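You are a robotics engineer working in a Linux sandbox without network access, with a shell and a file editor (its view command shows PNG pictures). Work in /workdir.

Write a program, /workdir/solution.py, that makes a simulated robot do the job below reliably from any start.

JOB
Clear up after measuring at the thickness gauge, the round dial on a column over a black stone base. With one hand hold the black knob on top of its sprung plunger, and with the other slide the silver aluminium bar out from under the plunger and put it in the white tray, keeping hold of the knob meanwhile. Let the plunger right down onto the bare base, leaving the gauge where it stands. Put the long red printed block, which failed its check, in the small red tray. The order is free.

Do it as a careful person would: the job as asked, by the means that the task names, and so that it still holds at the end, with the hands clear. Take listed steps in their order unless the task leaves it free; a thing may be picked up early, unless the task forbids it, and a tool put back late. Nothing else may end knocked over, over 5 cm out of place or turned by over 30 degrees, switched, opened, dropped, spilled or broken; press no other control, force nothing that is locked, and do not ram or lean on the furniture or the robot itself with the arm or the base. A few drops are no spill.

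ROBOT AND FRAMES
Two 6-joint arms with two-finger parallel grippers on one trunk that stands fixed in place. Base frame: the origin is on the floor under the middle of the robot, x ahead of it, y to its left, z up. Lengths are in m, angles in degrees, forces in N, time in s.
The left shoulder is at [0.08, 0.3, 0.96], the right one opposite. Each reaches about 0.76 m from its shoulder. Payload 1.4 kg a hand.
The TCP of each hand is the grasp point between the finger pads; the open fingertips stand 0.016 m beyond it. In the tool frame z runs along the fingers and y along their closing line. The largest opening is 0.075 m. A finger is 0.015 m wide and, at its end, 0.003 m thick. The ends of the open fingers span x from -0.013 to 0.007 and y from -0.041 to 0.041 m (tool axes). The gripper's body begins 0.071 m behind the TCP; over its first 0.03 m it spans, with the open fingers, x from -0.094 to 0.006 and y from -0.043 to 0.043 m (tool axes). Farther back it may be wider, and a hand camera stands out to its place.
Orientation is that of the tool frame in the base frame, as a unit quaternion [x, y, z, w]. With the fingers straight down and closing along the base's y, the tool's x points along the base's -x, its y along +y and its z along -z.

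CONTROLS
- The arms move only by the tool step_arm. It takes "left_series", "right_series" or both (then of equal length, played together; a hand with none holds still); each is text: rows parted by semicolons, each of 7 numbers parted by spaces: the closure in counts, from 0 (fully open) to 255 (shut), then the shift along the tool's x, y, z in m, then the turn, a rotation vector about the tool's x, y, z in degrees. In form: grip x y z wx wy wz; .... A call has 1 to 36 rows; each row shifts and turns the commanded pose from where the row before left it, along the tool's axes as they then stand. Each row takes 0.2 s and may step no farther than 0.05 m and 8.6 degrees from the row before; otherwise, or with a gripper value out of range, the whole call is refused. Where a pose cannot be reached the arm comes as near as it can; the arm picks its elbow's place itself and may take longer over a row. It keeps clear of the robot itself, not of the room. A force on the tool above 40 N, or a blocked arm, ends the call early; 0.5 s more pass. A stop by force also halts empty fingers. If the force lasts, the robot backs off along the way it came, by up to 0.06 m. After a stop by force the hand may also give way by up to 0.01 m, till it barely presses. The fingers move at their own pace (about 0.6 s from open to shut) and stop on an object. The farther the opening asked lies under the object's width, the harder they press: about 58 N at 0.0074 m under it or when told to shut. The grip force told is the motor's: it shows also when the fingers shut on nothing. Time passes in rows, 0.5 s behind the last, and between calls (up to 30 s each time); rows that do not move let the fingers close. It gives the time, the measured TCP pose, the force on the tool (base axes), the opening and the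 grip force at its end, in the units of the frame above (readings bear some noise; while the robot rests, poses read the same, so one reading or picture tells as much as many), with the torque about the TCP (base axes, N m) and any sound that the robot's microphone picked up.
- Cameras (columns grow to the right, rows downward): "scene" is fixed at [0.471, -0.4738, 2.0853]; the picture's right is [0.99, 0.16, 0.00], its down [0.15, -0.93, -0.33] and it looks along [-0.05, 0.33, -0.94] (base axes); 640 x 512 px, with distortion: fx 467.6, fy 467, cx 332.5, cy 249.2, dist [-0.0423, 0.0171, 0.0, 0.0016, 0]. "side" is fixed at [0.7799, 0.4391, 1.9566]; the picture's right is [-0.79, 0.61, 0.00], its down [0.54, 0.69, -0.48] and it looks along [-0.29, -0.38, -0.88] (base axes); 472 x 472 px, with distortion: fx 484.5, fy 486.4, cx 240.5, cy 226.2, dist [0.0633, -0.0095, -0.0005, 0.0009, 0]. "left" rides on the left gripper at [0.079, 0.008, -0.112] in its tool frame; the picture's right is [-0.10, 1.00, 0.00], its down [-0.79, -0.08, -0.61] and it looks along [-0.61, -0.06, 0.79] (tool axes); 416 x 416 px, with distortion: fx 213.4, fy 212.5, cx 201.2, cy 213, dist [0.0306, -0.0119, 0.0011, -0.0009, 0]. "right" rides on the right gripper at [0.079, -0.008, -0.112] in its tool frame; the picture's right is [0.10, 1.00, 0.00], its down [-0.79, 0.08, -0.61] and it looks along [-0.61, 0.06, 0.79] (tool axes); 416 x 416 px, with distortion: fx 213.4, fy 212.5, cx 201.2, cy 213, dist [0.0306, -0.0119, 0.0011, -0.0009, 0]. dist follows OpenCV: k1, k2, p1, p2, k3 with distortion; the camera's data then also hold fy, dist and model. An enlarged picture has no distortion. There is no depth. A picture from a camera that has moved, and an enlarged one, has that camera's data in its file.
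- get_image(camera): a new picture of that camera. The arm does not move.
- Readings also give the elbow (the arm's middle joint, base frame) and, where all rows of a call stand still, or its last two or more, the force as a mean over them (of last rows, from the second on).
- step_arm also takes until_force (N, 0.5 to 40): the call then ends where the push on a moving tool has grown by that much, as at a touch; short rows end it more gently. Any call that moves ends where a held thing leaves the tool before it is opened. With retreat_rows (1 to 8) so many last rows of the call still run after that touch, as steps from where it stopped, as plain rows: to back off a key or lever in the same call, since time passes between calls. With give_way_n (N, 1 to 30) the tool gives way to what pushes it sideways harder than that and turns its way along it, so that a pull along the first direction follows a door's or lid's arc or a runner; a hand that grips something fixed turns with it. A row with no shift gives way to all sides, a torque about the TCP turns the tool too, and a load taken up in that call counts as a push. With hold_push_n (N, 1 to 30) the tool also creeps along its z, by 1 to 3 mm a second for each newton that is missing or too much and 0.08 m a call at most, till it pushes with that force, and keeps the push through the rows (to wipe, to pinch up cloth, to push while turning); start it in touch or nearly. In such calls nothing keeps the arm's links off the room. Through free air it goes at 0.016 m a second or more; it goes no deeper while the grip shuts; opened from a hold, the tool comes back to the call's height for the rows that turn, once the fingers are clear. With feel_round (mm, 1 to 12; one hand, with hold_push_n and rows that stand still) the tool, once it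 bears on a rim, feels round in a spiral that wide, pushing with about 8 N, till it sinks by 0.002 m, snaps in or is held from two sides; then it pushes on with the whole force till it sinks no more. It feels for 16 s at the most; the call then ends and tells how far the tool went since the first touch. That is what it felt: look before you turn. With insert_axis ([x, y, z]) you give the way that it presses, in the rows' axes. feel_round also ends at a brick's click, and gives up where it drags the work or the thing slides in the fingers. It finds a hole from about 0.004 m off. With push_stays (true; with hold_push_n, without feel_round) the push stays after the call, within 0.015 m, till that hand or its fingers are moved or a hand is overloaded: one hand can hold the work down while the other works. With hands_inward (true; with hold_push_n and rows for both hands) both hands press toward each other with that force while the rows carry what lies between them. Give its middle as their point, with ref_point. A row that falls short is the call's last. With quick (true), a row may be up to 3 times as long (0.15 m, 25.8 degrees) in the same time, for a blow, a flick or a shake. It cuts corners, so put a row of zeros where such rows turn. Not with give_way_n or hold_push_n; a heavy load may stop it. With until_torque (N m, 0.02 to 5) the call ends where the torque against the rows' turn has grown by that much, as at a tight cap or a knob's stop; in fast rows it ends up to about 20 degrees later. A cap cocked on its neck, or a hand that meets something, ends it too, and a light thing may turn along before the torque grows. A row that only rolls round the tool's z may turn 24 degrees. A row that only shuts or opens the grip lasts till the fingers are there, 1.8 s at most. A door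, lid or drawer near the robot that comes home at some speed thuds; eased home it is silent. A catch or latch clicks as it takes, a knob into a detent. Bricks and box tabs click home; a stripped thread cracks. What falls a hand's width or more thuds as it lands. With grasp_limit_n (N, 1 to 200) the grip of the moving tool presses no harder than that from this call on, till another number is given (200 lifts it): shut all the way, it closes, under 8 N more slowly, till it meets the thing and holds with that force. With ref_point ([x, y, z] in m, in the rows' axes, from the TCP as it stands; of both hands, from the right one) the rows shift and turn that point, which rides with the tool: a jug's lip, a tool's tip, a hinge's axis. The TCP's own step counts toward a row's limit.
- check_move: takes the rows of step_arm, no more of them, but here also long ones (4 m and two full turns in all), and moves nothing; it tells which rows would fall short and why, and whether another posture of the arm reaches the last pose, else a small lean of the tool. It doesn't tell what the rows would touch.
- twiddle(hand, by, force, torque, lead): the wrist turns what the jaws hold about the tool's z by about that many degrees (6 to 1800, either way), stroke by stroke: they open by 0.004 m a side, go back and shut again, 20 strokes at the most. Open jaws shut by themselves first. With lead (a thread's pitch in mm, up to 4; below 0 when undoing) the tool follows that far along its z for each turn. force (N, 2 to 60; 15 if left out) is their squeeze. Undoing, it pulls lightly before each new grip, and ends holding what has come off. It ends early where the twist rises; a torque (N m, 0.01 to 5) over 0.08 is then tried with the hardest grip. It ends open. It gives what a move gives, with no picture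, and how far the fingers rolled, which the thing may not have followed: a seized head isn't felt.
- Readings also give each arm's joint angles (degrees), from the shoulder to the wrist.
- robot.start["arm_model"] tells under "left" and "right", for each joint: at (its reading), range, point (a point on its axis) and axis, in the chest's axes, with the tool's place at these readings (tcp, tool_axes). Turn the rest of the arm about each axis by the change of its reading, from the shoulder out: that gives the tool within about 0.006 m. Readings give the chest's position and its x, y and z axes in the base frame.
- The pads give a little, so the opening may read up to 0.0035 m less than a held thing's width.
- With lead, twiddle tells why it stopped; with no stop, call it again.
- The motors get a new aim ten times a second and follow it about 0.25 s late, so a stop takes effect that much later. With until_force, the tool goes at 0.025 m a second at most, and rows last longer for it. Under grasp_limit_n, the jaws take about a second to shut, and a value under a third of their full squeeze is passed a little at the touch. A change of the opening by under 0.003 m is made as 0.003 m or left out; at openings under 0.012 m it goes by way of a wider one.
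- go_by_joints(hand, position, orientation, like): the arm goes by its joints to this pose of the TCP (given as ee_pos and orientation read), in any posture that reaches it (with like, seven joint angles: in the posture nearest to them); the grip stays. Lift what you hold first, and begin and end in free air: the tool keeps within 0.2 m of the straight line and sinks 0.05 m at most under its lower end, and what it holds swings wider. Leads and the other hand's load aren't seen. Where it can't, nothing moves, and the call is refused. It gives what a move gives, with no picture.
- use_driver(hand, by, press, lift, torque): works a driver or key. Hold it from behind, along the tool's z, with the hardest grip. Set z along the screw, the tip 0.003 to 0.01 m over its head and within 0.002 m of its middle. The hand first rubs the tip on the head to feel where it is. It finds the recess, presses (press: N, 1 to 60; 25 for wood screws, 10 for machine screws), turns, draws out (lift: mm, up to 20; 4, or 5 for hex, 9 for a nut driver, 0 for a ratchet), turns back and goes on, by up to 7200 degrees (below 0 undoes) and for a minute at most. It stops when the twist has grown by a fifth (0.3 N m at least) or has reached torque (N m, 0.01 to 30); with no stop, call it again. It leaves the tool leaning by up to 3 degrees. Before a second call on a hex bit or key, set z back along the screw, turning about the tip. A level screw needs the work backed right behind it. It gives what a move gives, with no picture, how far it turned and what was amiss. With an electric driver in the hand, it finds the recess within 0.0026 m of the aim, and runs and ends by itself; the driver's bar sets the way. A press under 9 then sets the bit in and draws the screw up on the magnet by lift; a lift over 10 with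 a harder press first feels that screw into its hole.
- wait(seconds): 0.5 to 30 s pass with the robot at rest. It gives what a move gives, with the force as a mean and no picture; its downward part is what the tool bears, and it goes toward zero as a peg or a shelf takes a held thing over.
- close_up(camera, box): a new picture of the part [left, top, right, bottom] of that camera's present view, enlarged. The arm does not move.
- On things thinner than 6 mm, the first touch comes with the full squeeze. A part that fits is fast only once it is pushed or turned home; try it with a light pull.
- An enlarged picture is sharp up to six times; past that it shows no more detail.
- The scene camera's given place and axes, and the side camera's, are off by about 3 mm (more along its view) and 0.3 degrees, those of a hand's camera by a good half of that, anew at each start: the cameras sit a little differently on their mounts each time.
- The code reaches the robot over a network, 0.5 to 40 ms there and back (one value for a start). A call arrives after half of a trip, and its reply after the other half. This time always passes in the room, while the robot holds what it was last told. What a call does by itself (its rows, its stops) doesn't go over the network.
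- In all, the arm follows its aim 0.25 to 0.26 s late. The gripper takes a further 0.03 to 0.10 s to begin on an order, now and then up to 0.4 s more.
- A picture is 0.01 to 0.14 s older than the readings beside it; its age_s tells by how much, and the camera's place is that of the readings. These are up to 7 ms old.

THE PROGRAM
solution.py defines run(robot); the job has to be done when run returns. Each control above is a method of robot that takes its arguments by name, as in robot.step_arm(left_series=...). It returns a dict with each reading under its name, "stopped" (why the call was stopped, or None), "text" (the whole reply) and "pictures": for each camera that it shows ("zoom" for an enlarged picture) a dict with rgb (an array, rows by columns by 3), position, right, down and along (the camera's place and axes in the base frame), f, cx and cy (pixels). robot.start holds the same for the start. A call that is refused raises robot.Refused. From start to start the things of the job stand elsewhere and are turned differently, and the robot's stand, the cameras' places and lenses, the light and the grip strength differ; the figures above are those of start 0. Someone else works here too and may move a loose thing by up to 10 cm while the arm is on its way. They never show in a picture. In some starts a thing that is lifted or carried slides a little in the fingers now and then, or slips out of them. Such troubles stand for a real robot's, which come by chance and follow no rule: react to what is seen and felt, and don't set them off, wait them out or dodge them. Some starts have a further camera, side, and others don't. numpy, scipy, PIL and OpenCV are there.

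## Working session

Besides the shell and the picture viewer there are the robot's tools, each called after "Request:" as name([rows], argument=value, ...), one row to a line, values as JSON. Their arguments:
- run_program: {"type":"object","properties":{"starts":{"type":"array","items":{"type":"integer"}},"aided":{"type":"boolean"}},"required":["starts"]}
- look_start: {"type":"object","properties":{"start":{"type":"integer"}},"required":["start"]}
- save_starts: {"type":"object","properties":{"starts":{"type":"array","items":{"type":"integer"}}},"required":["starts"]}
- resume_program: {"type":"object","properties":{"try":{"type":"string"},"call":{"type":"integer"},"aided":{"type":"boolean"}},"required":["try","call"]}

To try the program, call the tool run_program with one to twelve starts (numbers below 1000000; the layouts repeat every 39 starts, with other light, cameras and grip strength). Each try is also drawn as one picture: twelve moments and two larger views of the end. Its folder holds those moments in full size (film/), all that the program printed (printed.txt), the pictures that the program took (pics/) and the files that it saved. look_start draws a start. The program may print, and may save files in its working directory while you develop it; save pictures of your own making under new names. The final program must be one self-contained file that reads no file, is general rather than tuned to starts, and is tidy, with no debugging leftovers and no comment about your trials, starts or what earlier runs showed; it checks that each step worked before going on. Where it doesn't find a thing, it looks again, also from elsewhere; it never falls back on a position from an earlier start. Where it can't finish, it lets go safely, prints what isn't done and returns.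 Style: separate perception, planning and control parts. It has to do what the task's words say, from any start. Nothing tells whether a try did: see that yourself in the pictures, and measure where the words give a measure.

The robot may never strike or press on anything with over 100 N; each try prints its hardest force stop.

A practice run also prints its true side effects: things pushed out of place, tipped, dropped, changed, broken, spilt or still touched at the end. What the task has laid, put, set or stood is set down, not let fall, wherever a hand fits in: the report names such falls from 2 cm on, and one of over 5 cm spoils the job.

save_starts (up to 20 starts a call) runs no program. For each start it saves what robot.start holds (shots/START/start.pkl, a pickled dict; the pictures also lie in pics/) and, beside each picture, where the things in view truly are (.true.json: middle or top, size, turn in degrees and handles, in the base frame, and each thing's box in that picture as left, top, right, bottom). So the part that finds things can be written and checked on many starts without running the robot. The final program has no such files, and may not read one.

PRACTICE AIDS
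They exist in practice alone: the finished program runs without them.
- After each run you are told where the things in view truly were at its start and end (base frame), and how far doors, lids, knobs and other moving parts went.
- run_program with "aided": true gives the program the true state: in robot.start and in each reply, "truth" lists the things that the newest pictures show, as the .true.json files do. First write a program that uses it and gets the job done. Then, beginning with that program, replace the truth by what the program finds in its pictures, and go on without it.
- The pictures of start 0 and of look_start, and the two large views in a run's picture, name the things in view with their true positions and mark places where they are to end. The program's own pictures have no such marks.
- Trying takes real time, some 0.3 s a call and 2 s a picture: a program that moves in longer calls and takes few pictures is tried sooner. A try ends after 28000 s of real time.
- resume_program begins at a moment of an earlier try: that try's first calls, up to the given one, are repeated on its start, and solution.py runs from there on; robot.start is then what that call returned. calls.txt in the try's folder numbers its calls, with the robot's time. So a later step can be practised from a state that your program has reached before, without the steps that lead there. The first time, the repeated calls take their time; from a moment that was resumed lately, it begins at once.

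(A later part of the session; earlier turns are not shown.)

```bash
cd /workdir/dev; cat src/10_geometry.py src/15_arm.py
```

```text
"""Clears up at the thickness gauge: the red block goes into the red tray; then one hand holds the
plunger's knob while the other slides the bar out and lays it in the white tray, and the plunger is
let down onto the base.

Geometry    poses, the shapes of the things and the arms' kinematics.
Perception  fits those shapes to the edges in pictures. The fixed cameras find the things; a hand's
            camera measures where the hand truly is beside them, and how its load sits.
Planning    free paths, grasps, ways into a tray, and where to slide a tray that is too far off.
Control     moves the soft arms in short corrected steps, and checks each skill as it goes.

Lengths are in m and angles in degrees; a pose is a 4 x 4 matrix, in the base frame unless said otherwise.
"""

import collections
import contextlib
import copy
import itertools

import cv2
import numpy as np
from scipy.spatial.transform import Rotation

# ======================================================================================
# Geometry: poses, solids and the shapes of the things
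# ======================================================================================

BENCH = 0.86                       # height of the bench top
X, Y, Z = np.eye(3)


def turn(axis, degrees):
    """Rotation matrix about a unit axis."""
    return cv2.Rodrigues(np.radians(degrees) * np.asarray(axis, float))[0]


def pose(rotation=np.eye(3), place=(0, 0, 0)):
    T = np.eye(4)
    T[:3, :3], T[:3, 3] = rotation, place
    return T


def standing(x, y, yaw, z=BENCH):
    return pose(turn(Z, yaw), (x, y, z))


def inverse(T):
    return pose(T[:3, :3].T, -T[:3, :3].T @ T[:3, 3])


def apply(T, points):
    return np.asarray(points) @ T[:3, :3].T + T[:3, 3]


def shifted(T, shift):
    return pose(T[:3, :3], T[:3, 3] + shift)


def swivel(point, degrees, axis=Z):
    """A turn about a line through a point, by default the upright one."""
    rotation = turn(axis, degrees)
    return pose(rotation, point - rotation @ point)


def yaw_of(T):
    return np.degrees(np.arctan2(T[1, 0], T[0, 0]))


def difference(A, B):
    """The shift (m) and the rotation vector (degrees) that lead from A to B, in base axes."""
    spin = Rotation.from_matrix(B[:3, :3] @ A[:3, :3].T).as_rotvec()
    return B[:3, 3] - A[:3, 3], np.degrees(spin)


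def apart(A, B):
    shift, spin = difference(A, B)
    return np.linalg.norm(shift), np.linalg.norm(spin)


def moved(T, shift, spin):
    return pose(turn(spin, 1) @ T[:3, :3], T[:3, 3] + shift)


def between(A, B, share):
    shift, spin = difference(A, B)
    return moved(A, share * shift, share * spin)


def along_line(a, b, spacing):
    """Evenly spread points on a line, each with the line's direction."""
    a, b = np.asarray(a, float), np.asarray(b, float)
    length = np.linalg.norm(b - a)
    count = max(1, int(length / spacing))
    points = a + np.outer((np.arange(count) + 0.5) / count, b - a)
    return np.hstack([points, np.tile((b - a) / length, (count, 1))])


def along_outline(half_x, half_y, radius, z, spacing):
    """Points and directions round a level rectangle with rounded corners (or a circle)."""
    samples = []
    cx, cy = half_x - radius, half_y - radius
    centres = np.array([(cx, cy, z), (-cx, cy, z), (-cx, -cy, z), (cx, -cy, z)])
    count = max(1, int(radius * np.pi / 2 / spacing))
    for k in range(4):
        angle = (k + (np.arange(count) + 0.5) / count) * np.pi / 2
        out = np.stack([np.cos(angle), np.sin(angle), 0 * angle], 1)
        samples.append(np.hstack([centres[k] + radius * out, np.cross(Z, out)]))
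        side = radius * turn(Z, 90 * (k + 1))[:, 0]
        a, b = centres[k] + side, centres[(k + 1) % 4] + side
        if np.linalg.norm(b - a) > spacing:
            samples.append(along_line(a, b, spacing))
    return np.vstack(samples)


class Box:
    """A box, given by its extents in the frame of its thing, or in a frame set in that."""

    def __init__(self, x, y, z, drawn=True, frame=np.eye(4)):
        extent = np.array([x, y, z], float)
        self.frame = frame @ pose(place=extent.mean(1))
        self.half = (extent[:, 1] - extent[:, 0]) / 2
        self.drawn = drawn

    def corners(self):
        return apply(self.frame, self.half * list(itertools.product((-1, 1), repeat=3)))

    def excess(self, p):
        return np.abs(p) - self.half

    def distance(self, points):
        over = self.excess(apply(inverse(self.frame), points))
        return np.linalg.norm(np.maximum(over, 0), axis=1) + np.minimum(over.max(1), 0)

    def passage(self, eye, rays, half):
        """Where rays from the eye enter and leave, as shares of their length."""
        a, b = (-half - eye) / rays, (half - eye) / rays
        return np.minimum(a, b).max(1), np.maximum(a, b).min(1)

    def hides(self, eye, points):
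        to_own = inverse(self.frame)
        eye = apply(to_own, eye)
        rays = apply(to_own, points) - eye + 1e-9
        enter, leave = self.passage(eye, rays, np.maximum(self.half - 0.0003, 0.0002))
        return (enter < leave) & (enter < 1) & (leave > 0)

    def own_edges(self, eye, spacing):
        lines = []
        for axis in range(3):
            for signs in itertools.product((-1, 1), repeat=2):
                middle = np.insert(signs, axis, 0) * self.half
                reach = np.eye(3)[axis] * max(self.half[axis] - 0.0015, 0.0005)
                lines.append(along_line(middle - reach, middle + reach, spacing))
        return np.vstack(lines)

    def edges(self, eye, spacing):
        own = self.own_edges(apply(inverse(self.frame), eye), spacing)
        return np.hstack([apply(self.frame, own[:, :3]), own[:, 3:] @ self.frame[:3, :3].T])


class Cylinder(Box):
    """A cylinder, upright unless it is given another rotation."""

    def __init__(self, centre, radius, length, rotation=np.eye(3)):
        self.frame = pose(rotation, centre)
        self.half = np.array([radius, radius, length / 2])
        self.drawn = True

    def excess(self, p):
        return np.stack([np.hypot(p[:, 0], p[:, 1]), np.abs(p[:, 2])], 1) - self.half[1:]

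    def passage(self, eye, rays, half):
        enter, leave = super().passage(eye, rays, half)
        a, b = (rays[:, :2] ** 2).sum(1), rays[:, :2] @ eye[:2]
        root = np.sqrt(np.maximum(b * b - a * (eye[:2] @ eye[:2] - half[0] ** 2), 0))
        return np.maximum(enter, (-b - root) / a), np.minimum(leave, (-b + root) / a)

    def own_edges(self, eye, spacing):
        radius, _, end = self.half
        lines = [along_outline(radius, radius, radius, z, spacing) for z in (-end, end)]
        away = np.hypot(eye[0], eye[1])
        if away > radius:
            for sign in (-1, 1):
                angle = np.arctan2(eye[1], eye[0]) + sign * np.arccos(radius / away)
                at = radius * np.array([np.cos(angle), np.sin(angle), 0])
                lines.append(along_line(at - end * Z, at + end * Z, spacing))
        return np.vstack(lines)


class Wire(Box):
    """A line through some points; it shows, but hides nothing."""

    def __init__(self, points):
        self.frame, self.points, self.drawn = pose(), points, True

    def hides(self, eye, points):
        return np.zeros(len(points), bool)

    def own_edges(self, eye, spacing):
        return np.vstack([along_line(a, b, spacing) for a, b in zip(self.points, self.points[1:])])


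class Fillet:
    """A rounded edge that runs level round a rectangle with rounded corners."""

    def __init__(self, half_x, half_y, rounding, z, radius):
        self.outline, self.radius = (half_x - radius, half_y - radius, rounding - radius, z), radius

    def edges(self, eye, spacing):
        line = along_outline(*self.outline, spacing)
        aside = np.cross(line[:, 3:], line[:, :3] - eye)
        aside = np.pad(self.radius * aside / np.linalg.norm(aside, axis=1, keepdims=True), ((0, 0), (0, 3)))
        return np.vstack([line + aside, line - aside]) if self.radius else line


class Flanks:
    """The upright silhouettes of a wall that runs round a rectangle with rounded corners."""

    def __init__(self, half_x, half_y, rounding, low, high):
        self.ring, self.rise = along_outline(half_x, half_y, rounding, low, 0.001)[:, :3], (high - low) * Z

    def edges(self, eye, spacing):
        rays = self.ring - eye
        bearing = np.arctan2(rays @ np.cross(Z, eye), -rays[:, :2] @ eye[:2])
        return np.vstack([along_line(at, at + self.rise, spacing)
                          for at in self.ring[[bearing.argmin(), bearing.argmax()]]])


class Thing:
    """Solids and further visible outlines, with a pose whose origin is the middle of the foot.
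    A tray also has points within its walls."""

    def __init__(self, name, colour, size, solids, outlines=(), walls=()):
        self.name, self.colour, self.size = name, colour, np.array(size)
        self.solids, self.outlines, self.walls = solids, list(outlines), walls
        self.pose = None

    def at(self, T):
        other = copy.copy(self)
        other.pose = T
        return other

    @property
    def middle(self):
        return apply(self.pose, self.size[2] / 2 * Z)

    @property
    def level(self):
        return bool(self.pose[2, 2] > np.cos(np.radians(6)))

    def resting(self, z=BENCH):
        """The thing as it would lie on a level surface right under it."""
        return self.at(standing(*self.middle[:2], yaw_of(self.pose), z))

    def tipped(self, axis, degrees):
        """The thing turned about one of its own axes, with its lowest corner as high as before."""
        other = self.at(swivel(self.middle, degrees, self.pose[:3, :3] @ axis) @ self.pose)
        return other.at(shifted(other.pose, (self.corners()[:, 2].min() - other.corners()[:, 2].min()) * Z))

    def corners(self):
        return apply(self.pose, np.vstack([solid.corners() for solid in self.solids]))

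    def distance(self, points):
        own = apply(inverse(self.pose), points)
        return np.min([solid.distance(own) for solid in self.solids], axis=0)

    def hides(self, eye, points):
        to_own = inverse(self.pose)
        eye, own = apply(to_own, eye), apply(to_own, points)
        return np.any([solid.hides(eye, own) for solid in self.solids], axis=0)

    def edges(self, eye, spacing):
        """Points on all edges that could show from the eye, and the edges' directions there."""
        eye = apply(inverse(self.pose), eye)
        parts = [solid for solid in self.solids if solid.drawn] + self.outlines
        own = np.vstack([part.edges(eye, spacing) for part in parts])
        return apply(self.pose, own[:, :3]), own[:, 3:] @ self.pose[:3, :3].T


def lies_in(thing, tray):
    """Whether a thing lies flat on the floor of a tray."""
    own = apply(inverse(tray.pose), thing.corners())
    return (np.abs(own[:, :2]) < tray.size[:2] / 2 + 0.002).all() and own[:, 2].max() < thing.size[2] + 0.01


def bedded(thing, tray):
    """A thing as it would lie flat on the floor of a tray, as near as can be to where it is."""
    own = inverse(tray.pose) @ thing.resting().pose
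    play = np.maximum(tray.size[:2] / 2 - TRAY_WALL - np.abs(own[:2, :2]) @ thing.size[:2] / 2, 0)
    return thing.at(tray.pose @ pose(own[:3, :3], (*np.clip(own[:2, 3], -play, play), TRAY_FLOOR)))


def overlap(things, others):
    """How deep the walls of trays reach into any of the things."""
    return max([0, *(-thing.distance(apply(tray.pose, tray.walls)).min() for tray in things + others
                     for thing in things if len(tray.walls) and not len(thing.walls))])


def is_over(thing, other):
    """Whether the middle of a thing is over the footprint of another."""
    return bool((np.abs(apply(inverse(other.pose), thing.middle)[:2]) < other.size[:2] / 2).all())


def lies_on(thing, other):
    return thing.level and is_over(thing, other)


def bearers(thing, others):
    """The nearest of the others, in a list, if the thing lies on or in it, or leans against it."""
    points = thing.edges(Z, 0.008)[0]
    under = [other for other in others if is_over(thing, other)]
    nearest = sorted(others, key=lambda other: other.distance(points).min())
    return (under or ([] if thing.level else nearest))[:1]


def tray(name, colour, size, wall, rounding, foot, floor_shows):
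    a, b, height = size[0] / 2, size[1] / 2, size[2]
    upright = (foot, height - wall / 4)
    solids = [Box((foot - a, a - foot), (foot - b, b - foot), (0, TRAY_FLOOR), False)]
    ring = np.array([(a, rounding - b), (a, b - rounding), (a - rounding, b), (rounding - a, b)])
    ring = np.vstack([ring, -ring])
    for start, (dx, dy) in zip(ring, np.roll(ring, -1, 0) - ring):
        frame = standing(*start, np.degrees(np.arctan2(dy, dx)), 0)
        solids.append(Box((0, np.hypot(dx, dy)), (0, wall), upright, False, frame))
    outlines = [Fillet(a, b, rounding, height - wall / 2, wall / 2), Fillet(a, b, rounding, foot, foot),
                Flanks(a, b, rounding, *upright)]
    if floor_shows:
        outlines.append(Fillet(a - wall, b - wall, rounding - wall, TRAY_FLOOR, 0))
    walls = [along_outline(a - wall / 2, b - wall / 2, rounding - wall / 2, z, 0.008)[:, :3]
             for z in (height / 2, height - wall / 2)]
    return Thing(name, colour, size, solids, outlines, np.vstack(walls))


def block(length, width, height):
    solid = Box((-length / 2, length / 2), (-width / 2, width / 2), (0, height))
    return Thing("block", "red", (length, width, height), [solid])


def slotted_bar(length, width):
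    """A square bar with a tapering slot along each side."""
    end, half = length / 2, width / 2
    side = half * np.array([(0, -1, 1), (0, -0.355, 1), (0, -0.2, 0.7), (0, 0.2, 0.7), (0, 0.355, 1)])
    profile = np.vstack([side @ turn(X, 90 * k) for k in range(4)]) + half * Z
    outlines = [Wire(np.vstack([profile, profile[:1]]) + x * X) for x in (-end, end)]
    outlines += [Wire([point - end * X, point + end * X]) for k, point in enumerate(profile) if k % 5 not in (2, 3)]
    return Thing("bar", "pale", (length, width, width), [Box((-end, end), (-half, half), (0, width), False)], outlines)


# The gauge's x points from the dial's face to the column. Its plunger is a thing of its
# own, with the origin under the foot.
STONE = 0.04                       # height of the gauge's base
PLUNGER_X = -0.033
KNOB_HEIGHT = 0.2045               # of the knob's middle over the plunger's foot
KNOB_WIDTH = 0.022
GAUGE = Thing("gauge", "black", (0.16, 0.11, 0.23), [
    Box((-0.08, 0.08), (-0.055, 0.055), (0, STONE)),
    Cylinder((0.056, 0, 0.135), 0.009, 0.19),                             # column
    Box((-0.021, 0.07), (-0.013, 0.013), (0.152, 0.1715)),                # arm
    Box((0.014, 0.046), (-0.011, 0.011), (0.17, 0.184), False),           # power switch
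    Cylinder((-0.034, 0, 0.16), 0.0382, 0.026, turn(Y, 90)),              # dial
    Box((-0.0478, -0.047), (-0.0265, 0.0265), (0.16, 0.182)),             # display
    Box((-0.053, -0.047), (-0.009, 0.009), (0.137, 0.149), False)])       # zero button
PLUNGER = Thing("plunger", "black", (KNOB_WIDTH, KNOB_WIDTH, 0.214), [
    Cylinder((0, 0, 0.0015), 0.004, 0.003),
    Cylinder((0, 0, 0.1), 0.0023, 0.192),
    Cylinder((0, 0, KNOB_HEIGHT), 0.0109, 0.018)])
BAR = slotted_bar(0.12, 0.02)
BLOCK, BLOCK_ON_SIDE = block(0.07, 0.04, 0.025), block(0.07, 0.025, 0.04)
TRAY_WALL, TRAY_FLOOR = 0.0023, 0.003
WHITE_TRAY = tray("white tray", "pale", (0.13, 0.11, 0.0396), 0.0018, 0.0098, 0.0023, False)
RED_TRAY = tray("red tray", "red", (0.08, 0.056, 0.026), TRAY_WALL, 0.0057, 0.0022, True)


def stances(kind):
    """The shapes that a thing has as it lies on one or another of its faces."""
    return [BLOCK, BLOCK_ON_SIDE] if kind.name == BLOCK.name else [kind]


def brim(thing):
    """The height of a thing; of the gauge, that of its base."""
    return min(thing.size[2], STONE)


# ======================================================================================
# Geometry: the arms
# ======================================================================================

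JOINT_LOW = np.array([-148, -88, 15, -88, 2, -118.0])          # the elbow's: just short of straight
JOINT_HIGH = np.array([173, 118, 175, 88, 178, 118.0])
UPPER_ARM, FOREARM, WRIST = np.array([0, 0, 0.264]), np.array([0.245, 0, 0.06]), np.array([0.074, 0, 0])
SHOULDER_OFFSET = 0.02
WRIST_TO_TCP = np.array([0.044, 0, 0.1663])
LEVEL_TOOL = np.array([[0, 0, 1.0], [0, 1, 0], [-1, 0, 0]])    # fingers ahead, camera below
OPEN = 0.075
PAD = np.array([-0.002, 0, 0.008])                             # middle of the fingers' ends

# A finger's outline in the tool frame: x, z and its thickness there.
FINGER = 0.001 * np.array([(-9, 16, 3), (6, 16, 3), (7, 0, 5.5), (8, -10, 8), (9, -25, 15), (12, -42, 18),
                           (10, -70, 20), (-40, -70, 20), (-90, -70, 12), (-88, -55, 10), (-64, -45, 9),
                           (-44, -31, 7), (-31, -18, 5), (-16, 6, 4)])
# The rest of the hand as spheres in the tool frame: x, y, z and radius.
PALM = 0.001 * np.array([(x, y, -82, 12) for x in (-83, -50, -17) for y in (-40, -14, 14, 40)]
                        + [(-44, 0, z, 32) for z in (-112, -138, -166)] + [(-86, 0, -105, 17)])
CAMERA_STALK = 0.001 * np.array([(x, 0, -123, 12) for x in (0, 20, 40, 60)]
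                                + [(90, y, -123, 16) for y in (-9, 9)])
# The open fingers as a hand's camera sees them.
SILHOUETTE = 0.001 * np.array([(4.9, 52, -25.6), (5.6, 45, -10.5), (5.7, 40.1, 15.8), (5.3, 37.7, 15.6),
                               (-5, 37.6, 15.6), (-15.9, 37.8, 4.4), (-32.7, 38.4, -18.1)])
FINGERS = Thing("fingers", "black", (0, 0, 0), [Wire(SILHOUETTE * (1, side, 1)) for side in (-1, 1)])


def tool_rotation(heading, pitch, roll=0.0):
    """Fingers pointing along a compass heading, pitched down from the level, and rolled."""
    return turn(Z, heading) @ turn(Y, pitch) @ turn(X, roll) @ LEVEL_TOOL


def heading_and_pitch(T):
    """Of a tool whose fingers close along a level line."""
    ahead = np.cross(T[:3, 1], Z)
    return np.degrees([np.arctan2(ahead[1], ahead[0]), np.arctan2(-T[2, 2], T[:3, 2] @ ahead)])


def backed(T, distance):
    """A pose of such a tool moved level, against its heading."""
    return shifted(T, distance * np.cross(Z, T[:3, 1]))


def finger_points(outline, opening, side):
    """The inner and outer face of one finger in the tool frame."""
    x, z, thickness = outline.T
    return np.vstack([np.stack([x, side * (opening / 2 + out * thickness), z], 1) for out in (0, 1)])


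def as_spheres(points):
    return np.pad(points, ((0, 0), (0, 1)))


def hand_spheres(opening, spacing=0.009, padding=0.0):
    """The hand in the tool frame; the padding goes round all of it but the fingers."""
    rim = np.vstack([np.linspace(a, b, int(np.hypot(*(b - a)[:2]) / spacing) + 1, endpoint=False)
                     for a, b in zip(FINGER, np.roll(FINGER, -1, 0))])
    fingers = np.vstack([finger_points(rim, opening, side) for side in (-1, 1)])
    return np.vstack([as_spheres(fingers), np.vstack([PALM, CAMERA_STALK]) + (0, 0, 0, padding)])


def carried(T, spheres):
    return np.hstack([apply(T, spheres[:, :3]), spheres[:, 3:]])


class Arm:
    """Kinematics of one arm; joint angles are the six moving ones as read, in degrees. Its
    errors are the six joints' offsets, a shift of the whole arm and a turn of the tool."""

    def __init__(self, side, errors=np.zeros(12)):
        self.side, self.errors = side, errors
        self.mirror = -1 if side == "left" else 1
        self.root = np.array([0.06, -0.3 * self.mirror, 0.96]) + errors[6:9]
        self.skew = turn(errors[9:], 1)

    def links(self, q):
        """Shoulder, elbow, the wrist's two joints, the wrist motor's axis, and the tool's pose."""
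        q = q + self.errors[:6]
        R = turn(Z, self.mirror * q[0])
        shoulder = self.root + SHOULDER_OFFSET * R[:, 0]
        elbow = shoulder + R @ turn(Y, q[1]) @ UPPER_ARM
        bend = elbow + R @ turn(Y, q[1] + q[2] - 90) @ FOREARM
        R = R @ turn(Y, q[1] + q[2] + q[3] - 90)
        wrist = bend + R @ WRIST
        tool = R @ turn(Z, self.mirror * (90 - q[4])) @ turn(X, self.mirror * q[5]) @ LEVEL_TOOL
        return shoulder, elbow, bend, wrist, R[:, 2], pose(tool @ self.skew, wrist + tool @ WRIST_TO_TCP)

    def tool(self, q):
        return self.links(q)[-1]

    def joints(self, T):
        """The joint angles for a pose of the tool; where the arm is too short, the elbow's is out of range."""
        tool = T[:3, :3] @ self.skew.T
        wrist = T[:3, 3] - tool @ WRIST_TO_TCP - self.root
        heading = np.degrees(np.arctan2(wrist[1], wrist[0]))
        N = turn(Z, -heading) @ tool @ LEVEL_TOOL.T
        pitch, swing = np.arctan2(-N[2, 0], N[0, 0]), np.arcsin(np.clip(N[1, 0], -1, 1))
        out = np.hypot(*wrist[:2]) - SHOULDER_OFFSET - WRIST[0] * np.cos(pitch)
        up = wrist[2] + WRIST[0] * np.sin(pitch)
        a, b = np.linalg.norm(UPPER_ARM), np.linalg.norm(FOREARM)
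        cosine = (out * out + up * up - a * a - b * b) / (2 * a * b)
        fold = np.arccos(np.clip(cosine, -1, 1)) - max(cosine - 1, 0)
        lean = np.arctan2(out, up) - np.arctan2(b * np.sin(fold), a + b * np.cos(fold))
        elbow = fold + np.arctan2(FOREARM[2], FOREARM[0])
        q = np.degrees([0, lean, elbow, pitch - lean - elbow + np.pi / 2, np.pi / 2 - self.mirror * swing,
                        self.mirror * np.arctan2(-N[1, 2], N[1, 1])])
        q[0] = self.mirror * heading
        return q - self.errors[:6]

    def link_angles(self, q):
        """The angles at which the links truly stand while the motors read q."""
        return Arm(self.side).joints(self.tool(q))

    def nudged(self, q, goal, weights, steps):
        """Joint angles near q that bring the tool closer to a goal. The weights rate what it
        misses the goal by, the steps are changes of the joints that count as much."""
        def miss(angles):
            return weights @ np.concatenate(difference(self.tool(angles), goal))

        now = miss(q)
        slopes = np.array([(now - miss(q + 0.1 * step)) / 0.1 for step in np.diag(steps)]).T
        return q + steps * np.linalg.solve(slopes.T @ slopes + np.eye(6), slopes.T @ now)

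    def heading_to(self, point):
        return np.degrees(np.arctan2(*(point - self.root)[1::-1]))

    def link_spheres(self, q):
        """Spheres round the arm from the shoulder to the wrist."""
        shoulder, elbow, bend, wrist, motor, _ = self.links(q)
        centres = np.vstack([np.linspace(shoulder, elbow, 6), np.linspace(elbow, bend, 7)[1:],
                             (bend + wrist) / 2, wrist + 0.056 * motor])
        return np.hstack([centres, np.array([[0.045] * 4 + [0.055] * 4 + [0.042] * 4 + [0.042, 0.04]]).T])

    def spheres(self, q, hand):
        """Spheres round the whole arm; hand holds those of the hand, in the tool frame."""
        return np.vstack([carried(self.tool(q), hand), self.link_spheres(q)])


def joint_room(q):
    """Degrees left to the nearest end of a joint's range."""
    return -np.inf if q is None else min((q - JOINT_LOW).min(), (JOINT_HIGH - q).min())
```

```bash
cd /workdir/dev; cat src/40_paths.py src/50_control.py; cat /tmp/q.py; cat /tmp/far.py; cat hooks.py; cat dbg.py
```

```text
# ======================================================================================
# Planning: free space and paths
# ======================================================================================

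REST = np.array([0, -15, 110, 55, 90, 0.0])
# In the frame of the bench's front edge: the bench, and the room behind the strip that is worked
# on, which is left to small parts and to machines.
WORK_STRIP = 0.29
FURNITURE = Thing("furniture", None, (3, 3, 0), [Box((0, 1), (-1.2, 1.2), (-BENCH, 0))])
BACK_OF_BENCH = Thing("back of the bench", None, (3, 3, 0), [
    Box((WORK_STRIP, 1), (-1.2, 1.2), (0, 0.045)), Box((0.4, 1), (-1.2, 1.2), (0, 0.5))])


class Space:
    """What an arm has to keep clear of: the bench, things, and the other arm. The pose of the
    bench's front edge may still be unknown."""

    def __init__(self, things, bench, other=None):
        self.things, self.bench = things, bench
        self.fixed = [] if bench is None else [FURNITURE.at(bench), BACK_OF_BENCH.at(bench)]
        self.other = None if other is None else other[other[:, 3] > 0]

    def including(self, thing):
        return Space(self.things + [thing], self.bench, self.other)

    def gaps(self, spheres):
        centres, radii = spheres[:, :3], spheres[:, 3]
        gaps = np.min([thing.distance(centres) for thing in self.fixed] or [centres[:, 2] - BENCH], axis=0)
        for thing in self.things:
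            near = np.linalg.norm(centres - thing.middle, axis=1) < np.linalg.norm(thing.size) / 2 + 0.1
            if near.any():
                gaps[near] = np.minimum(gaps[near], thing.distance(centres[near]))
        if self.other is not None:
            spans = np.linalg.norm(centres[:, None] - self.other[:, :3], axis=2) - self.other[:, 3]
            gaps = np.minimum(gaps, spans.min(1))
        return gaps - radii

    def clearance(self, arm, q, hand):
        """The least distance of the arm from anything, its own upper links included."""
        spheres = arm.spheres(q, hand)
        own, links = spheres[:len(hand)], spheres[len(hand):len(hand) + 11]
        spans = np.linalg.norm(own[:, None, :3] - links[:, :3], axis=2) - links[:, 3] - own[:, 3:]
        return min(self.gaps(np.vstack([own, spheres[len(hand) + 3:]])).min(), spans.min() + 0.03)


def at_rest(swing):
    """The arm drawn back, with its first joint at this angle."""
    return REST + (swing, 0, 0, 0, 0, 0)


def passable(arm, ends, hand, space, margin):
    """A test for the postures on a way: they keep the margin, or less where they are near an
    end that itself lies closer to things."""
    gaps = [(arm.tool(q), space.clearance(arm, q, hand)) for q in ends]

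    def allowed(q):
        if joint_room(q) < min(1.5, *map(joint_room, ends)):
            return False
        T = arm.tool(q)
        least = min(margin, *(0.7 * gap - 0.001 + 0.12 * apart(T, end)[0] for end, gap in gaps))
        return space.clearance(arm, q, hand) >= least

    return allowed


def find_path(arm, start, goal, hand, space, margin):
    """Corner points of a free path in joint space, or None."""
    allowed = passable(arm, (start, goal), hand, space, margin)

    def free(a, b):
        count = int(np.abs((b - a) * (1, 1, 1, 0.6, 0.5, 0.3)).max() / 1.5) + 2
        shares = np.linspace(0, 1, count + 1)[1:-1]
        return all(allowed(a + (b - a) * share) for share in shares[np.argsort(np.abs(shares - 0.5))])

    def length(*corners):
        return sum(np.linalg.norm((b - a) * (1, 1, 1, 0.5, 0.4, 0.25)) for a, b in zip(corners, corners[1:]))

    if free(start, goal):
        return [start, goal]
    random = np.random.default_rng(0)
    vias = [REST]
    for _ in range(400):
        share = np.clip(random.uniform(-0.3, 1.3), 0, 1)
        scatter = random.standard_normal(6) * (15, 20, 20, 20, 15, 15) * random.random()
        vias.append(np.clip(start + (goal - start) * share + scatter, JOINT_LOW + 4, JOINT_HIGH - 4))
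    first, last = [], []
    for via in sorted(filter(allowed, vias), key=lambda via: length(start, via, goal))[:120]:
        onward, back = free(via, goal), free(start, via)
        if onward and back:
            return [start, via, goal]
        first += [via] * back
        last += [via] * onward
    for a, b in sorted(itertools.product(first, last), key=lambda pair: length(start, *pair, goal))[:80]:
        if free(a, b):
            return [start, a, b, goal]
    return None


def any_path(arm, start, goal, hand, space):
    """A free path, if need be a narrow one or one on which the arm is first drawn back; or None."""
    for stops in ((start, goal), (start, at_rest(start[0]), at_rest(goal[0]), goal)):
        legs = [find_path(arm, a, b, hand, space, 0.03) or find_path(arm, a, b, hand, space, 0.012)
                for a, b in zip(stops, stops[1:])]
        if all(legs):
            return [start] + [q for leg in legs for q in leg[1:]]
    return None


def low_path(arm, start, goal, hand, space, margin=0.012):
    """A path on which the TCP goes straight, arching no higher than it has to, or None."""
    allowed = passable(arm, (start, goal), hand, space, margin)
    a, b = arm.tool(start)[:3, 3], arm.tool(goal)[:3, 3]
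    shares = np.linspace(0, 1, int(np.abs(goal - start).max() / 2) + 8)[1:-1]
    for arch in (0, 0.01, 0.02, 0.035, 0.06):
        path = [arm.joints(pose(arm.tool(start + (goal - start) * share)[:3, :3],
                                a + (b - a) * share + arch * np.sin(np.pi * share) ** 0.6 * Z)) for share in shares]
        if all(map(allowed, path)):
            return [start, *path, goal]
    return None


def level_path(arm, start, goal, hand, space):
    """A path on which the tool keeps its slant: in toward the shoulder, round and out again; or None."""
    allowed = passable(arm, (start, goal), hand, space, 0.02)
    away = arm.mirror * np.sign(start[0] - goal[0])

    def leg(q, reach, swing):
        T = arm.tool(q)
        out = (T[:3, 3] - arm.root) * (1, 1, 0)
        inward = (min(reach / np.linalg.norm(out), 1) - 1) * out
        return straight_path(arm, q, swivel(arm.root, swing) @ shifted(T, inward + 0.05 * Z), 20)

    for reach, swing in itertools.product((0.42, 0.38, 0.34, 0.3), (0, 8, 16, 24)):
        first, last = leg(start, reach, away * swing), leg(goal, reach, -away * swing)
        if first and last:
            path = [*first, *np.linspace(first[-1], last[-1], 30), *last[::-1]]
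            if all(map(allowed, path)):
                return path
    return None


def straight_path(arm, start, goal, steps=8):
    """A path on which the tool goes straight to a pose, or None."""
    first = arm.tool(start)
    path = [arm.joints(between(first, goal, share)) for share in np.linspace(0, 1, steps + 1)[1:]]
    return [start, *path] if min(map(joint_room, path)) > min(0, joint_room(start) - 1) else None


def way_out(arm, start, hand, space):
    """A short path that leads from among the things, upward if nothing is in the way."""
    T = arm.tool(start)
    back = np.cross(Z, T[:3, 1])

    def room(path):
        return sum(min(space.clearance(arm, q, hand), 0.015) for q in path)

    shifts = (0.035 * Z, 0.035 * Z + 0.012 * back, -0.05 * T[:3, 2], 0.05 * back + 0.005 * Z)
    paths = [straight_path(arm, start, shifted(T, shift)) for shift in shifts]
    swings = ((0, -4, 0, 0, 0, 0), (-5, -1, 0, 0, 0, 0), (5, -1, 0, 0, 0, 0), (0, -11, 17, -6, 0, 0))
    paths += [list(np.linspace(start, start + swing, 9)) for swing in swings]
    return max(filter(None, paths), key=room)


def eased(arm, path, pace):
    """Postures along a path, at most pace (m) apart at the tool, starting and ending softly."""
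    fine = np.vstack([np.linspace(a, b, int(np.abs(b - a).max() / 3) + 1, endpoint=False)
                      for a, b in zip(path, path[1:])] + [path[-1]])
    poses = [arm.tool(q) for q in fine]
    spans = np.array(list(itertools.starmap(apart, zip(poses, poses[1:])))) / (pace, 170 * pace)
    spans = np.maximum(spans.max(1), np.abs(np.diff(fine, axis=0)).max(1) / (250 * pace))
    effort = np.concatenate([[0], np.cumsum(spans + 1e-6)])
    for count in itertools.count(1):
        speed = np.minimum(np.minimum(np.arange(count) + 1, count - np.arange(count)) / 3, 1)
        if speed.sum() >= effort[-1]:
            marks = np.cumsum(speed) / speed.sum() * effort[-1]
            return np.array([np.interp(marks, effort, angles) for angles in fine.T]).T


# ======================================================================================
# Control: moving the arms and working the fingers
# ======================================================================================

ROWS_PER_CALL = 36
TRAVEL, CARRY, SLOW = 0.04, 0.025, 0.01                        # paces, in m a row
CREEP = 0.006                                                  # m between two readings
FRICTION_LAG = np.array([0.1, 0.55, 0.25, 0.2, 0.15, 0.15])    # degrees that a joint trails by
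MOST_SAG = 3.0                                                 # degrees; bounds the push when blocked
FINE_STEPS = np.array([0.5, 0.2, 0.4, 0.6, 0.6, 0.6])          # the shoulder sticks: spare it
OFFSET_PACE = 0.8                                              # degrees a row; see Hand.paced
READING_WEIGHTS = np.diag([1 / 0.0001] * 3 + [1 / 0.07] * 3)


class Setback(Exception):
    """A step did not work out."""


class OutOfReach(Setback):
    """A thing cannot be got into its tray where that stands."""


def strictness(T, along, across, up, angle=1.5):
    """Weights for missing a pose, from what may be missed along the hand's heading, along its
    closing line and upward (m), and in angle (degrees)."""
    axes = np.array([np.cross(T[:3, 1], Z) / along, T[:3, 1] / across, Z / up])
    return np.block([[axes, np.zeros((3, 3))], [np.zeros((3, 3)), np.eye(3) / angle]])


class Hand:
    """One arm with its gripper. Poses are true ones, as far as the calibration knows them."""

    def __init__(self, rig, side):
        self.rig, self.side = rig, side
        self.nominal = Arm(side)
        self.read()
        self.first_pose = self.read_pose
        self.calibration = Calibration(side, self.joints)
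        self.closure, self.load = 0, None                      # load: a thing, in the tool frame
        self.restart()

    def read(self):
        readings = self.rig.readings
        rotation = Rotation.from_quat(readings[self.side + "_orientation"]).as_matrix()
        self.read_pose = pose(rotation, readings[self.side + "_ee_pos"])
        rounded = np.delete(readings[self.side + "_joint angles"], 2)
        self.joints = self.nominal.nudged(rounded, self.read_pose, READING_WEIGHTS, np.full(6, 0.1))
        self.opening = readings[self.side + "_grip_width"]

    def restart(self):
        """Takes the place where the arm stands for the one that it was told."""
        self.aim, self.order, self.sag, self.way = self.read_pose, self.joints, np.zeros(6), np.zeros(6)

    @property
    def arm(self):
        return self.calibration.arm

    @property
    def pose(self):
        return self.arm.tool(self.joints)

    @property
    def held(self):
        return self.load.at(self.pose @ self.load.pose)

    def shape(self):
        """Spheres round the hand and its load, in the tool frame."""
        spheres = hand_spheres(self.opening)
        return np.vstack([spheres, as_spheres(self.load.edges(Z, 0.008)[0])]) if self.load else spheres

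    def spheres(self):
        return self.arm.spheres(self.joints, self.shape())

    def send(self, aims, **options):
        rows = []
        for aim in aims:
            step, self.aim = inverse(self.aim) @ aim, aim
            spin = np.degrees(Rotation.from_matrix(step[:3, :3]).as_rotvec())
            rows.append("%d %.5f %.5f %.5f %.3f %.3f %.3f" % (self.closure, *step[:3, 3], *spin))
        for first in range(0, len(rows), ROWS_PER_CALL):
            series = {self.side + "_series": ";".join(rows[first:first + ROWS_PER_CALL])}
            stopped = self.rig.step(**series, **options)
            if stopped:
                self.restart()
                raise Setback(f"the {self.side} arm was stopped: {stopped}")

    def paced(self, postures):
        """Puts in further postures where the offsets between links and motors change quickly, as
        they do near a stretched elbow: they follow slowly, and till then the tool is astray."""
        postures = [self.joints, *postures]
        changes = np.abs(np.diff([self.arm.link_angles(q) - q for q in postures], axis=0)).max(1)
        return np.vstack([np.linspace(a, b, int(change / OFFSET_PACE) + 2)[1:]
                          for a, b, change in zip(postures, postures[1:], changes)])

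    def follow(self, postures):
        """Goes through postures. Each joint is told to go farther than it is meant to, by its
        friction and by what it has been seen to sag."""
        orders, last = [], self.joints
        for q in self.paced(postures):
            turning = np.abs(q - last) > 0.1
            self.way, last = np.where(turning, np.sign(q - last), self.way), np.where(turning, q, last)
            orders.append(np.clip(q + self.sag + FRICTION_LAG * self.way, JOINT_LOW, JOINT_HIGH))
        orders, self.order = [(self.order + orders[0]) / 2] + orders, orders[-1]
        self.send([self.nominal.tool(order) for order in orders])
        seen = self.order - self.joints - FRICTION_LAG * self.way
        self.sag = np.clip(self.sag + 0.7 * (seen - self.sag), -MOST_SAG, MOST_SAG)

    def move(self, path, pace):
        if path is None:
            raise Setback(f"the {self.side} arm has no free way")
        self.follow(eased(self.arm, path, pace))

    def glide(self, goal, pace=SLOW):
        self.move(straight_path(self.arm, self.joints, goal), pace)

    def miss(self, goal, weights):
        return np.abs(weights @ np.concatenate(difference(self.pose, goal))).max()

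    def settle(self, goal, weights, tries=8):
        """Corrects the pose in small steps until it is within the weights of the goal."""
        for _ in range(tries):
            if self.miss(goal, weights) <= 1:
                break
            self.follow([self.arm.nudged(self.joints, goal, weights, FINE_STEPS)])

    def creep(self, goal, weights, tries=4):
        """Goes straight to a goal in short steps, each of which makes up for the last one's miss."""
        distance, angle = apart(self.pose, goal)
        path = straight_path(self.arm, self.joints, goal, round(max(distance / CREEP, angle / 3, 1)))
        if path is None:
            raise Setback(f"the {self.side} arm does not reach that far")
        for last, q in zip(path, path[1:]):
            self.follow([self.arm.nudged(self.joints + q - last, self.arm.tool(q), weights, FINE_STEPS)])
        self.settle(goal, weights, tries)

    def relax(self, sag):
        """Stops pushing on what blocks the arm, given the sag that it had while it was free."""
        self.sag = sag
        self.follow([self.joints])

    def open(self, opening=OPEN):
        self.closure, self.load = int(round(255 * (1 - min(opening / OPEN, 1)))), None
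        self.send([self.aim] * 2)

    def shut(self, force):
        self.closure = 255
        self.send([self.aim] * 3, grasp_limit_n=force)

    def grips(self, width, slack=0.004):
        return self.closure == 255 and -0.005 < self.opening - width < slack


class Rig:
    """The robot with its latest readings."""

    def __init__(self, robot):
        self.robot, self.readings = robot, robot.start
        self.hands = {side: Hand(self, side) for side in ("left", "right")}

    def other(self, hand):
        return self.hands["left" if hand.side == "right" else "right"]

    def note(self, readings):
        self.readings = readings
        for hand in self.hands.values():
            hand.read()

    def wait(self, seconds):
        self.note(self.robot.wait(seconds=seconds))

    def step(self, **arguments):
        """Calls step_arm; gives why it was stopped, if it was."""
        try:
            self.note(self.robot.step_arm(**arguments))
        except self.robot.Refused as refusal:
            return str(refusal)
        return self.readings["stopped"]


from dbg import *
P=Arm('right')
o=true_things(shot_truth(30));g=o['gauge'];bench=g.pose@pose(place=-GAUGE.size[0]/2*X);o.pop('block');home=o.pop('white tray').pose
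tray=WHITE_TRAY.at(standing(0.51,-0.501,133));o['bar']=BAR.at(standing(0.514,-0.503,166,BENCH+0.004))
for S in (Space(list(o.values()),bench),Space([t for n,t in o.items() if n!='bar'],bench)):
    print(wall_grasp(P,tray,home,S)[1]);hand=hand_spheres(WALL_GAP,0.003,0.003)
    for cost,tool in wall_holds(tray,True):
        c=strain_over(P,home@tool,0.03*Z)
        if c<np.inf: print('  ',heading_and_pitch(home@tool).round(),'%.1f'%c,P.joints(home@tool).round(),'%.1f'%strain_over(P,tray.pose@tool,0.03*Z),[round(1e3*x,1) for x in(S.including(tray).clearance(P,P.joints(tray.pose@tool),hand),S.clearance(P,P.joints(home@tool),hand))])
from dbg import *
import sys
L,R=Arm('left'),Arm('right')
for s in map(int,sys.argv[1:]):
    o=true_things(shot_truth(s));g=o['gauge'];bench=g.pose@pose(place=-GAUGE.size[0]/2*X);o.pop('block')
    H,P=(L,R) if s in(10,30) else (R,L)
    sp=lambda *ig,other=None:Space([t for n,t in o.items() if n not in ig],bench,other)
    grip,c=knob_grasp(H,o['plunger'],sp('plunger'))
    if grip is None: print(s,'no knob');continue
    hs=H.spheres(H.joints(o['plunger'].pose@grip),hand_spheres(KNOB_WIDTH));rest=sp('bar','white tray',other=hs);tray=o['white tray']
    dr=lambda t:extraction(P,o['bar'],g,rest.including(t))
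    c0,gr,load=dr(tray)
    if gr is None: print(s,'no extraction');continue
    far=tray.at(shifted(tray.pose,0.012*turn(Z,P.heading_to(tray.middle))[:,0]))
    b,c1=placement(P,load,gr.width,far,rest.including(far))
    gap=b and rest.gaps(P.link_spheres(P.joints(far.pose@b.release@inverse(load.pose)))[3:]).min()
    print(s,'knob %.1f'%c,heading_and_pitch(o['plunger'].pose@grip).round(),'extr %.1f place %.1f'%(c0,c1),'linkgap',gap and round(gap,3))
    if c1>HANDY:
        for places in(near_places,far_places):
            t=time.time();opts=list(serving(places,P,tray,tray.pose,[(0,gr,load)],rest))
            goal,c=cheapest(opts,lambda T:dr(tray.at(T))[0]-c0+min(wall_grasp(A,tray,T,sp('white tray'))[1] for A in(L,R))/4,1.5)
            print('   ',places.__name__,len(opts),sum(c<np.inf for c,_ in opts),'%.1f'%c,None if goal is None else (goal[:2,3].round(3),apply(inverse(bench),goal[:3,3]).round(3)),'%.0fs'%(time.time()-t))
            if goal is not None:
                if 0:
                    w,cw=wall_grasp(P,tray,goal,sp('white tray'));T=tray.pose@w.tool;ld=gripped(tray,T,w);T2=goal@inverse(ld.pose)
                    sh=np.vstack([hand_spheres(0.002),as_spheres(ld.edges(Z,0.008)[0])])
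                    p=level_path(P,P.joints(shifted(T,TRAY_LIFT*Z)),P.joints(shifted(T2,TRAY_LIFT*Z)),sh,sp('white tray'))
                    print('   wall',cw,heading_and_pitch(T).round(),apply(w.tool,PAD),p and np.array([np.r_[P.tool(q)[:3,3],np.degrees(np.arccos(min(1,(P.tool(q)@ld.pose)[2,2]))),q] for q in p[::4]]).round(2))
                break


# ---------------- dev hooks
import pickle,time,traceback
np.set_printoptions(precision=4,suppress=True,linewidth=200)
_L={'follow':[],'fits':[],'pic':None,'n':0,'rig':None,'truth':None}
_F=open('log.txt','w');_print=print
def print(*a,**k):
    k.pop('file',None);_print(*a,file=_F,**k);_F.flush()
def _wrap(cls,name,after=None,before=None):
    old=getattr(cls,name)
    def new(self,*a,**k):
        if before: before(self,*a,**k)
        r=old(self,*a,**k)
        if after: after(self,r,*a,**k)
        return r
    setattr(cls,name,new)
def _t(): return '%6.1f'%_L['rig'].readings['t']
def _nm(a): return ','.join(getattr(x,'name',getattr(x,'side','')) for x in a if hasattr(x,'name') or hasattr(x,'side'))
class _Px:
    def __init__(s,r): s._r=r
    def __getattr__(s,n): return getattr(s._r,n)
    def close_up(s,**k):
        r=s._r.close_up(**k);t=r.get('truth')
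        if isinstance(t,dict): t=t.get('things',t)
        _L['truth']=t;_L['cam']=k['camera'];return r
def _rig(self,r,robot): _L['rig']=self;self.robot=_Px(robot)
_wrap(Rig,'__init__',_rig)
def _step(self,r,**k):
    ex=[f'{a}: {b}' for a,b in self.readings.items() if a=='stopped' and b or 'reach' in a or 'sound' in a or 'hear' in a]
    if r or ex: print(_t(),'  !!',r,ex)
_wrap(Rig,'step',_step)
def _fol(self,r,post):
    _L['follow'].append((self.side,_L['rig'].readings['t'],np.array(post),self.joints,self.way,self.sag.copy(),self.order,self.closure,_L['rig'].readings[self.side+'_contact_force']))
_wrap(Hand,'follow',_fol)
def _set0(self,*a,**k): _L['n']=len(_L['follow']);_L['m']=difference(self.pose,a[0])[0]
def _set(self,r,goal,w,*a,**k):
    if len(_L['follow'])>_L['n']: print(_t(),'   settle',self.side[0],len(_L['follow'])-_L['n'],np.round(1000*_L['m'],1),'->',np.round(1000*difference(self.pose,goal)[0],1),'%.1f'%self.miss(goal,w))
_wrap(Hand,'settle',_set,_set0)
def _cr0(self,goal,*a,**k): _L['c']=(len(_L['follow']),self.pose[:3,3],goal)
def _cr(self,r,goal,*a,**k):
    n,p,g=_L['c'];d=g[:3,3]-p;d/=np.linalg.norm(d)+1e-9;P=np.array([self.arm.tool(f[3])[:3,3]-p for f in _L['follow'][n:]]);off=P-np.outer(P@d,d)
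    print(_t(),'   creep',self.side[0],len(P),'len %.0f'%(1000*np.linalg.norm(g[:3,3]-p)),'off',np.round(1000*np.linalg.norm(off,axis=1),1),'F',_L['rig'].readings[self.side+'_contact_force'])
_wrap(Hand,'creep',_cr,_cr0)
def _grip(self,r,*a): print(_t(),'   grip',self.side[0],a,'%.1f'%(1000*self.opening),_L['rig'].readings[self.side+'_grip_force'])
_wrap(Hand,'shut',_grip)
def _op(self,r,*a): print(_t(),'   open',self.side[0],['%.1f'%(1e3*x) for x in a],'%.1f'%(1000*self.opening),_L['rig'].readings[self.side+'_grip_force'])
_wrap(Hand,'open',_op)
def _sol(self,r,*a):
    if _L.get('mute'): return
    p=self.picture;_L['last']=r
    uv=r.linearised(r.amounts,4)[0]
    im=p.rgb[:,:,::-1].copy();im[p.covered>0]=(im[p.covered>0]*0.8+np.array([50,20,0])).astype(np.uint8)
    for u,v in uv: cv2.circle(im,(int(u*16),int(v*16)),10,(0,255,0),-1,cv2.LINE_AA,4)
    for h in _L['rig'].hands.values():
        if h.load and _L['cam']==h.side:
            for u,v in Fit(p,[h.held],[],r.things).linearised(np.zeros(0),4)[0]: cv2.circle(im,(int(u*16),int(v*16)),10,(0,200,255),-1,cv2.LINE_AA,4)
    k=len(_L['fits']);cv2.putText(im,f'{k} {_t()} {r.things[0].name} {r.support[0]:.2f}',(4,16),0,0.55,(255,0,255),2)
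    cv2.imwrite(f'fit{k:03d}.jpg',im)
    _L['fits'].append(dict(t=_L['rig'].readings['t'],rgb=cv2.imencode('.png',p.rgb)[1],cov=cv2.imencode('.png',p.covered)[1],eye=p.eye,axes=p.axes,f=p.f,centre=p.centre,start=[(t.name,t.pose) for t in self.start],end=[(t.name,t.pose) for t in r.things],fr=[(g.members,g.pivot,g.twists) for g in self.freedoms],bl=[(t.name,t.pose) for t in self.blockers],support=r.support,seen=r.seen,truth=_L['truth'],cam=_L['cam'],hands={n:(h.pose,h.read_pose,h.joints,h.opening) for n,h in _L['rig'].hands.items()}))
_wrap(Fit,'solved',_sol)
_lik=likeliest
def likeliest(*a):
    _L['mute']=True;r=_lik(*a);_L['mute']=False;_L.setdefault('lik',[]).append(r);return r
_fi=fit_resting
def fit_resting(*a):
    _L['fi']=_fi(*a);return _L['fi']
def _ml0(self,hand,p): _L['h0']=hand.held;_L['lik']=[]
def _ml(self,r,hand,p):
    a,b=_L['h0'],hand.held;T=hand.pose;ax=np.array([np.cross(T[:3,1],Z),T[:3,1],Z])
    print(_t(),'   load',' '.join('%.2f/%d'%(F.support[0],F.seen[0]) for F in _L['lik']),np.round(1000*ax@(b.middle-a.middle),1),'%.1f'%apart(a.pose,b.pose)[1])
_wrap(Eyes,'measure_load',_ml,_ml0)
def _li(self,r,hand,kind,tray,*a):
    F=_L['fi']
    if F is None: return print(_t(),'  round none')
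    _sol(F,F);print(_t(),f'  round#{len(_L["fits"])-1}',tray,r,'%.2f/%d'%(F.support[0],F.seen[0]),np.round(F.things[0].middle,3),'tilt %.0f'%np.degrees(np.arccos(min(F.things[0].pose[2,2],1))))
_wrap(Eyes,'look_round',_li)
def _lk0(self,hand,*a,**k): _L['p0']=hand.pose
def _lk(self,r,hand,*kinds,**k):
    F=_L['last'];sh,sp=difference(_L['p0'],hand.pose)
    print(_t(),f'  look#{len(_L["fits"])-1}',hand.side[0],_nm(kinds),len(r),np.round(F.support,2),F.seen,'corr',np.round(sh*1000,1),np.round(sp,1),'own',np.round(F.amounts[:-6],1))
_wrap(Eyes,'look',_lk,_lk0)
def _ex(self,r,cam,g): print(_t(),f'  examine#{len(_L["fits"])-1}',cam,g.name,'%.2f'%r[1],np.round(r[0][0].middle,3),'%.0f'%yaw_of(r[0][0].pose),np.round(_L['last'].support,2))
_wrap(Eyes,'examine',_ex)
def _mm(self,r,hand): print(_t(),'  mount',hand.side,'%.2f'%_L['last'].score,None if hand.calibration.mount is None else np.round(1000*hand.calibration.mount[:3,3],1))
_wrap(Eyes,'measure_mount',_mm)
for _n in [n for n in vars(Worker) if not n.startswith('_') and n not in('space','travel','look','check_load','run','fallen','check_knob','plunger_rest','withdraw','choose_end')]:
    _wrap(Worker,_n,None,(lambda n:lambda self,*a,**k:print(_t(),n,self.hand.side[0],_nm(a)))(_n))
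_rp=Job.report
def _rep(self,what,sb):
    if sb: _print('NOT DONE',what,sb)
    return _rp(self,what,sb)
Job.report=_rep
def _wf(name,show):
    old=globals()[name]
    def new(*a,**k):
        r=old(*a,**k)
        if r is not None and (type(r) is not tuple or r[0] is not None): print(_t(),'   plan',name,show(r))
        return r
    globals()[name]=new
_g=lambda g:'w%.0f o%.0f hp%s x%.0f'%(g.width*1e3,g.opening*1e3,np.round(heading_and_pitch(g.tool)),1e3*apply(g.tool,PAD)[0])
_wf('choose_grasp',_g);_wf('end_grasp',lambda r:_g(r[0])+' c%.1f'%r[1])
_si=Setback.__init__
def _sb(self,*a): print(_t(),'SETBACK',*a);_print(_t(),str(a[0])[:90]);Exception.__init__(self,*a)
Setback.__init__=_sb
_run=run
def run(robot):
    t=time.time()
    try: _run(robot)
    except Exception as e: traceback.print_exc(file=_F);_print('CRASH',repr(e))
    finally:
        pickle.dump({k:_L[k] for k in('follow','fits')},open('log.pkl','wb'));print('real %.0f s, cpu %.0f'%(time.time()-t,time.process_time()))
import sys,json,glob,pickle,time,os
import numpy as np,cv2
np.set_printoptions(precision=4,suppress=True,linewidth=170)
def source(upto='99'):
    return ''.join(open(f).read() for f in sorted(glob.glob('/workdir/dev/src/*.py')) if os.path.basename(f)[:2]<=upto)
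exec(compile(source(),'solution_src','exec'),globals())
def loadpic(f):
    f=f.rsplit('.',1)[0] if f.endswith(('.png','.json')) else f
    d=json.load(open(f+'.json'));d['rgb']=cv2.imread(f+'.png')[:,:,::-1].copy();return Picture(d)
def draw(pic,things,blockers=(),scale=2,im=None,col=(0,255,0)):
    if im is None:
        im=pic.rgb[:,:,::-1].copy();im[pic.covered>0]=(im[pic.covered>0]*0.7+np.array([70,30,0])).astype(np.uint8)
        im=cv2.resize(im,None,fx=scale,fy=scale,interpolation=cv2.INTER_CUBIC)
    if things:
        uv=Fit(pic,things,[],blockers).linearised(np.zeros(0),4)[0]
        for u,v in (uv+0.5)*scale-0.5: cv2.circle(im,(int(round(u*16)),int(round(v*16))),int(8*scale),col,-1,cv2.LINE_AA,4)
    return im
def grid(ims,cols,out,size=None):
    if size: ims=[cv2.resize(i,None,fx=size/max(i.shape[:2]),fy=size/max(i.shape[:2]),interpolation=cv2.INTER_AREA) for i in ims]
    h=max(i.shape[0] for i in ims);w=max(i.shape[1] for i in ims)
    ims=[np.pad(i,((0,h-i.shape[0]),(0,w-i.shape[1]),(0,0))) for i in ims]
    while len(ims)%cols: ims.append(np.zeros_like(ims[0]))
    cv2.imwrite(out,np.vstack([np.hstack(ims[i:i+cols]) for i in range(0,len(ims),cols)]))
def shot_truth(s):
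    T={}
    for f in glob.glob(f'/workdir/shots/{s%39}/pics/*.true.json'):
        for t in json.load(open(f))['things']: T[t['name']]=t
    return T
def true_things(T):
    b=T['profile offcut'];k=T['thickness gauge lifting knob'];yaw=b['yaw']+90
    g=np.array(k['centre'])-turn(Z,yaw)@[PLUNGER_X,0,0] if 'thickness gauge' not in T else T['thickness gauge']['centre']
    G=standing(g[0],g[1],yaw)
    o={'gauge':GAUGE.at(G),'plunger':PLUNGER.at(G@pose(place=(PLUNGER_X,0,STONE+k['now']))),'bar':BAR.at(standing(*b['centre'][:2],b['yaw'],b['foot_top_z'][0]))}
    for n,th,dy in(('flake tray',WHITE_TRAY,90),('rough printed block',BLOCK,90),('red parts tray',RED_TRAY,0)):
        o[th.name]=th.at(standing(*T[n]['centre'][:2],T[n]['yaw']+dy))
    return o
KINDS={k.name:k for k in(GAUGE,PLUNGER,BAR,BLOCK,WHITE_TRAY,RED_TRAY,FINGERS)}
def runlog(n):
    d=sorted(glob.glob('/workdir/runs/'+n+'*'))[-1];return pickle.load(open(d+'/log.pkl','rb'))
def fitpic(e):
    p=Picture(dict(rgb=cv2.imdecode(e['rgb'],1),position=e['eye'],right=e['axes'][0],down=e['axes'][1],along=e['axes'][2],f=e['f'],cx=e['centre'][0]+.5,cy=e['centre'][1]+.5));p.covered=cv2.imdecode(e['cov'],0);return p
th_=lambda l:[KINDS[n].at(T) for n,T in l]
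def gam(im,g=0.6): return (255*(im/255.)**g).astype(np.uint8)
TN={'gauge':'thickness gauge','plunger':'thickness gauge lifting knob','bar':'profile offcut','white tray':'flake tray','block':'rough printed block','red tray':'red parts tray'}
def tru(e,name):
    for t in e['truth'] or []:
        if t['name']==TN[name]: return t
def refit(e,sub={}):
    g=lambda l:[sub.get(n,KINDS.get(n)).at(T) for n,T in l]
    return Fit(fitpic(e),g(e['start']),[Freedoms(*f) for f in e['fr']],g(e['bl'])).solved()
```

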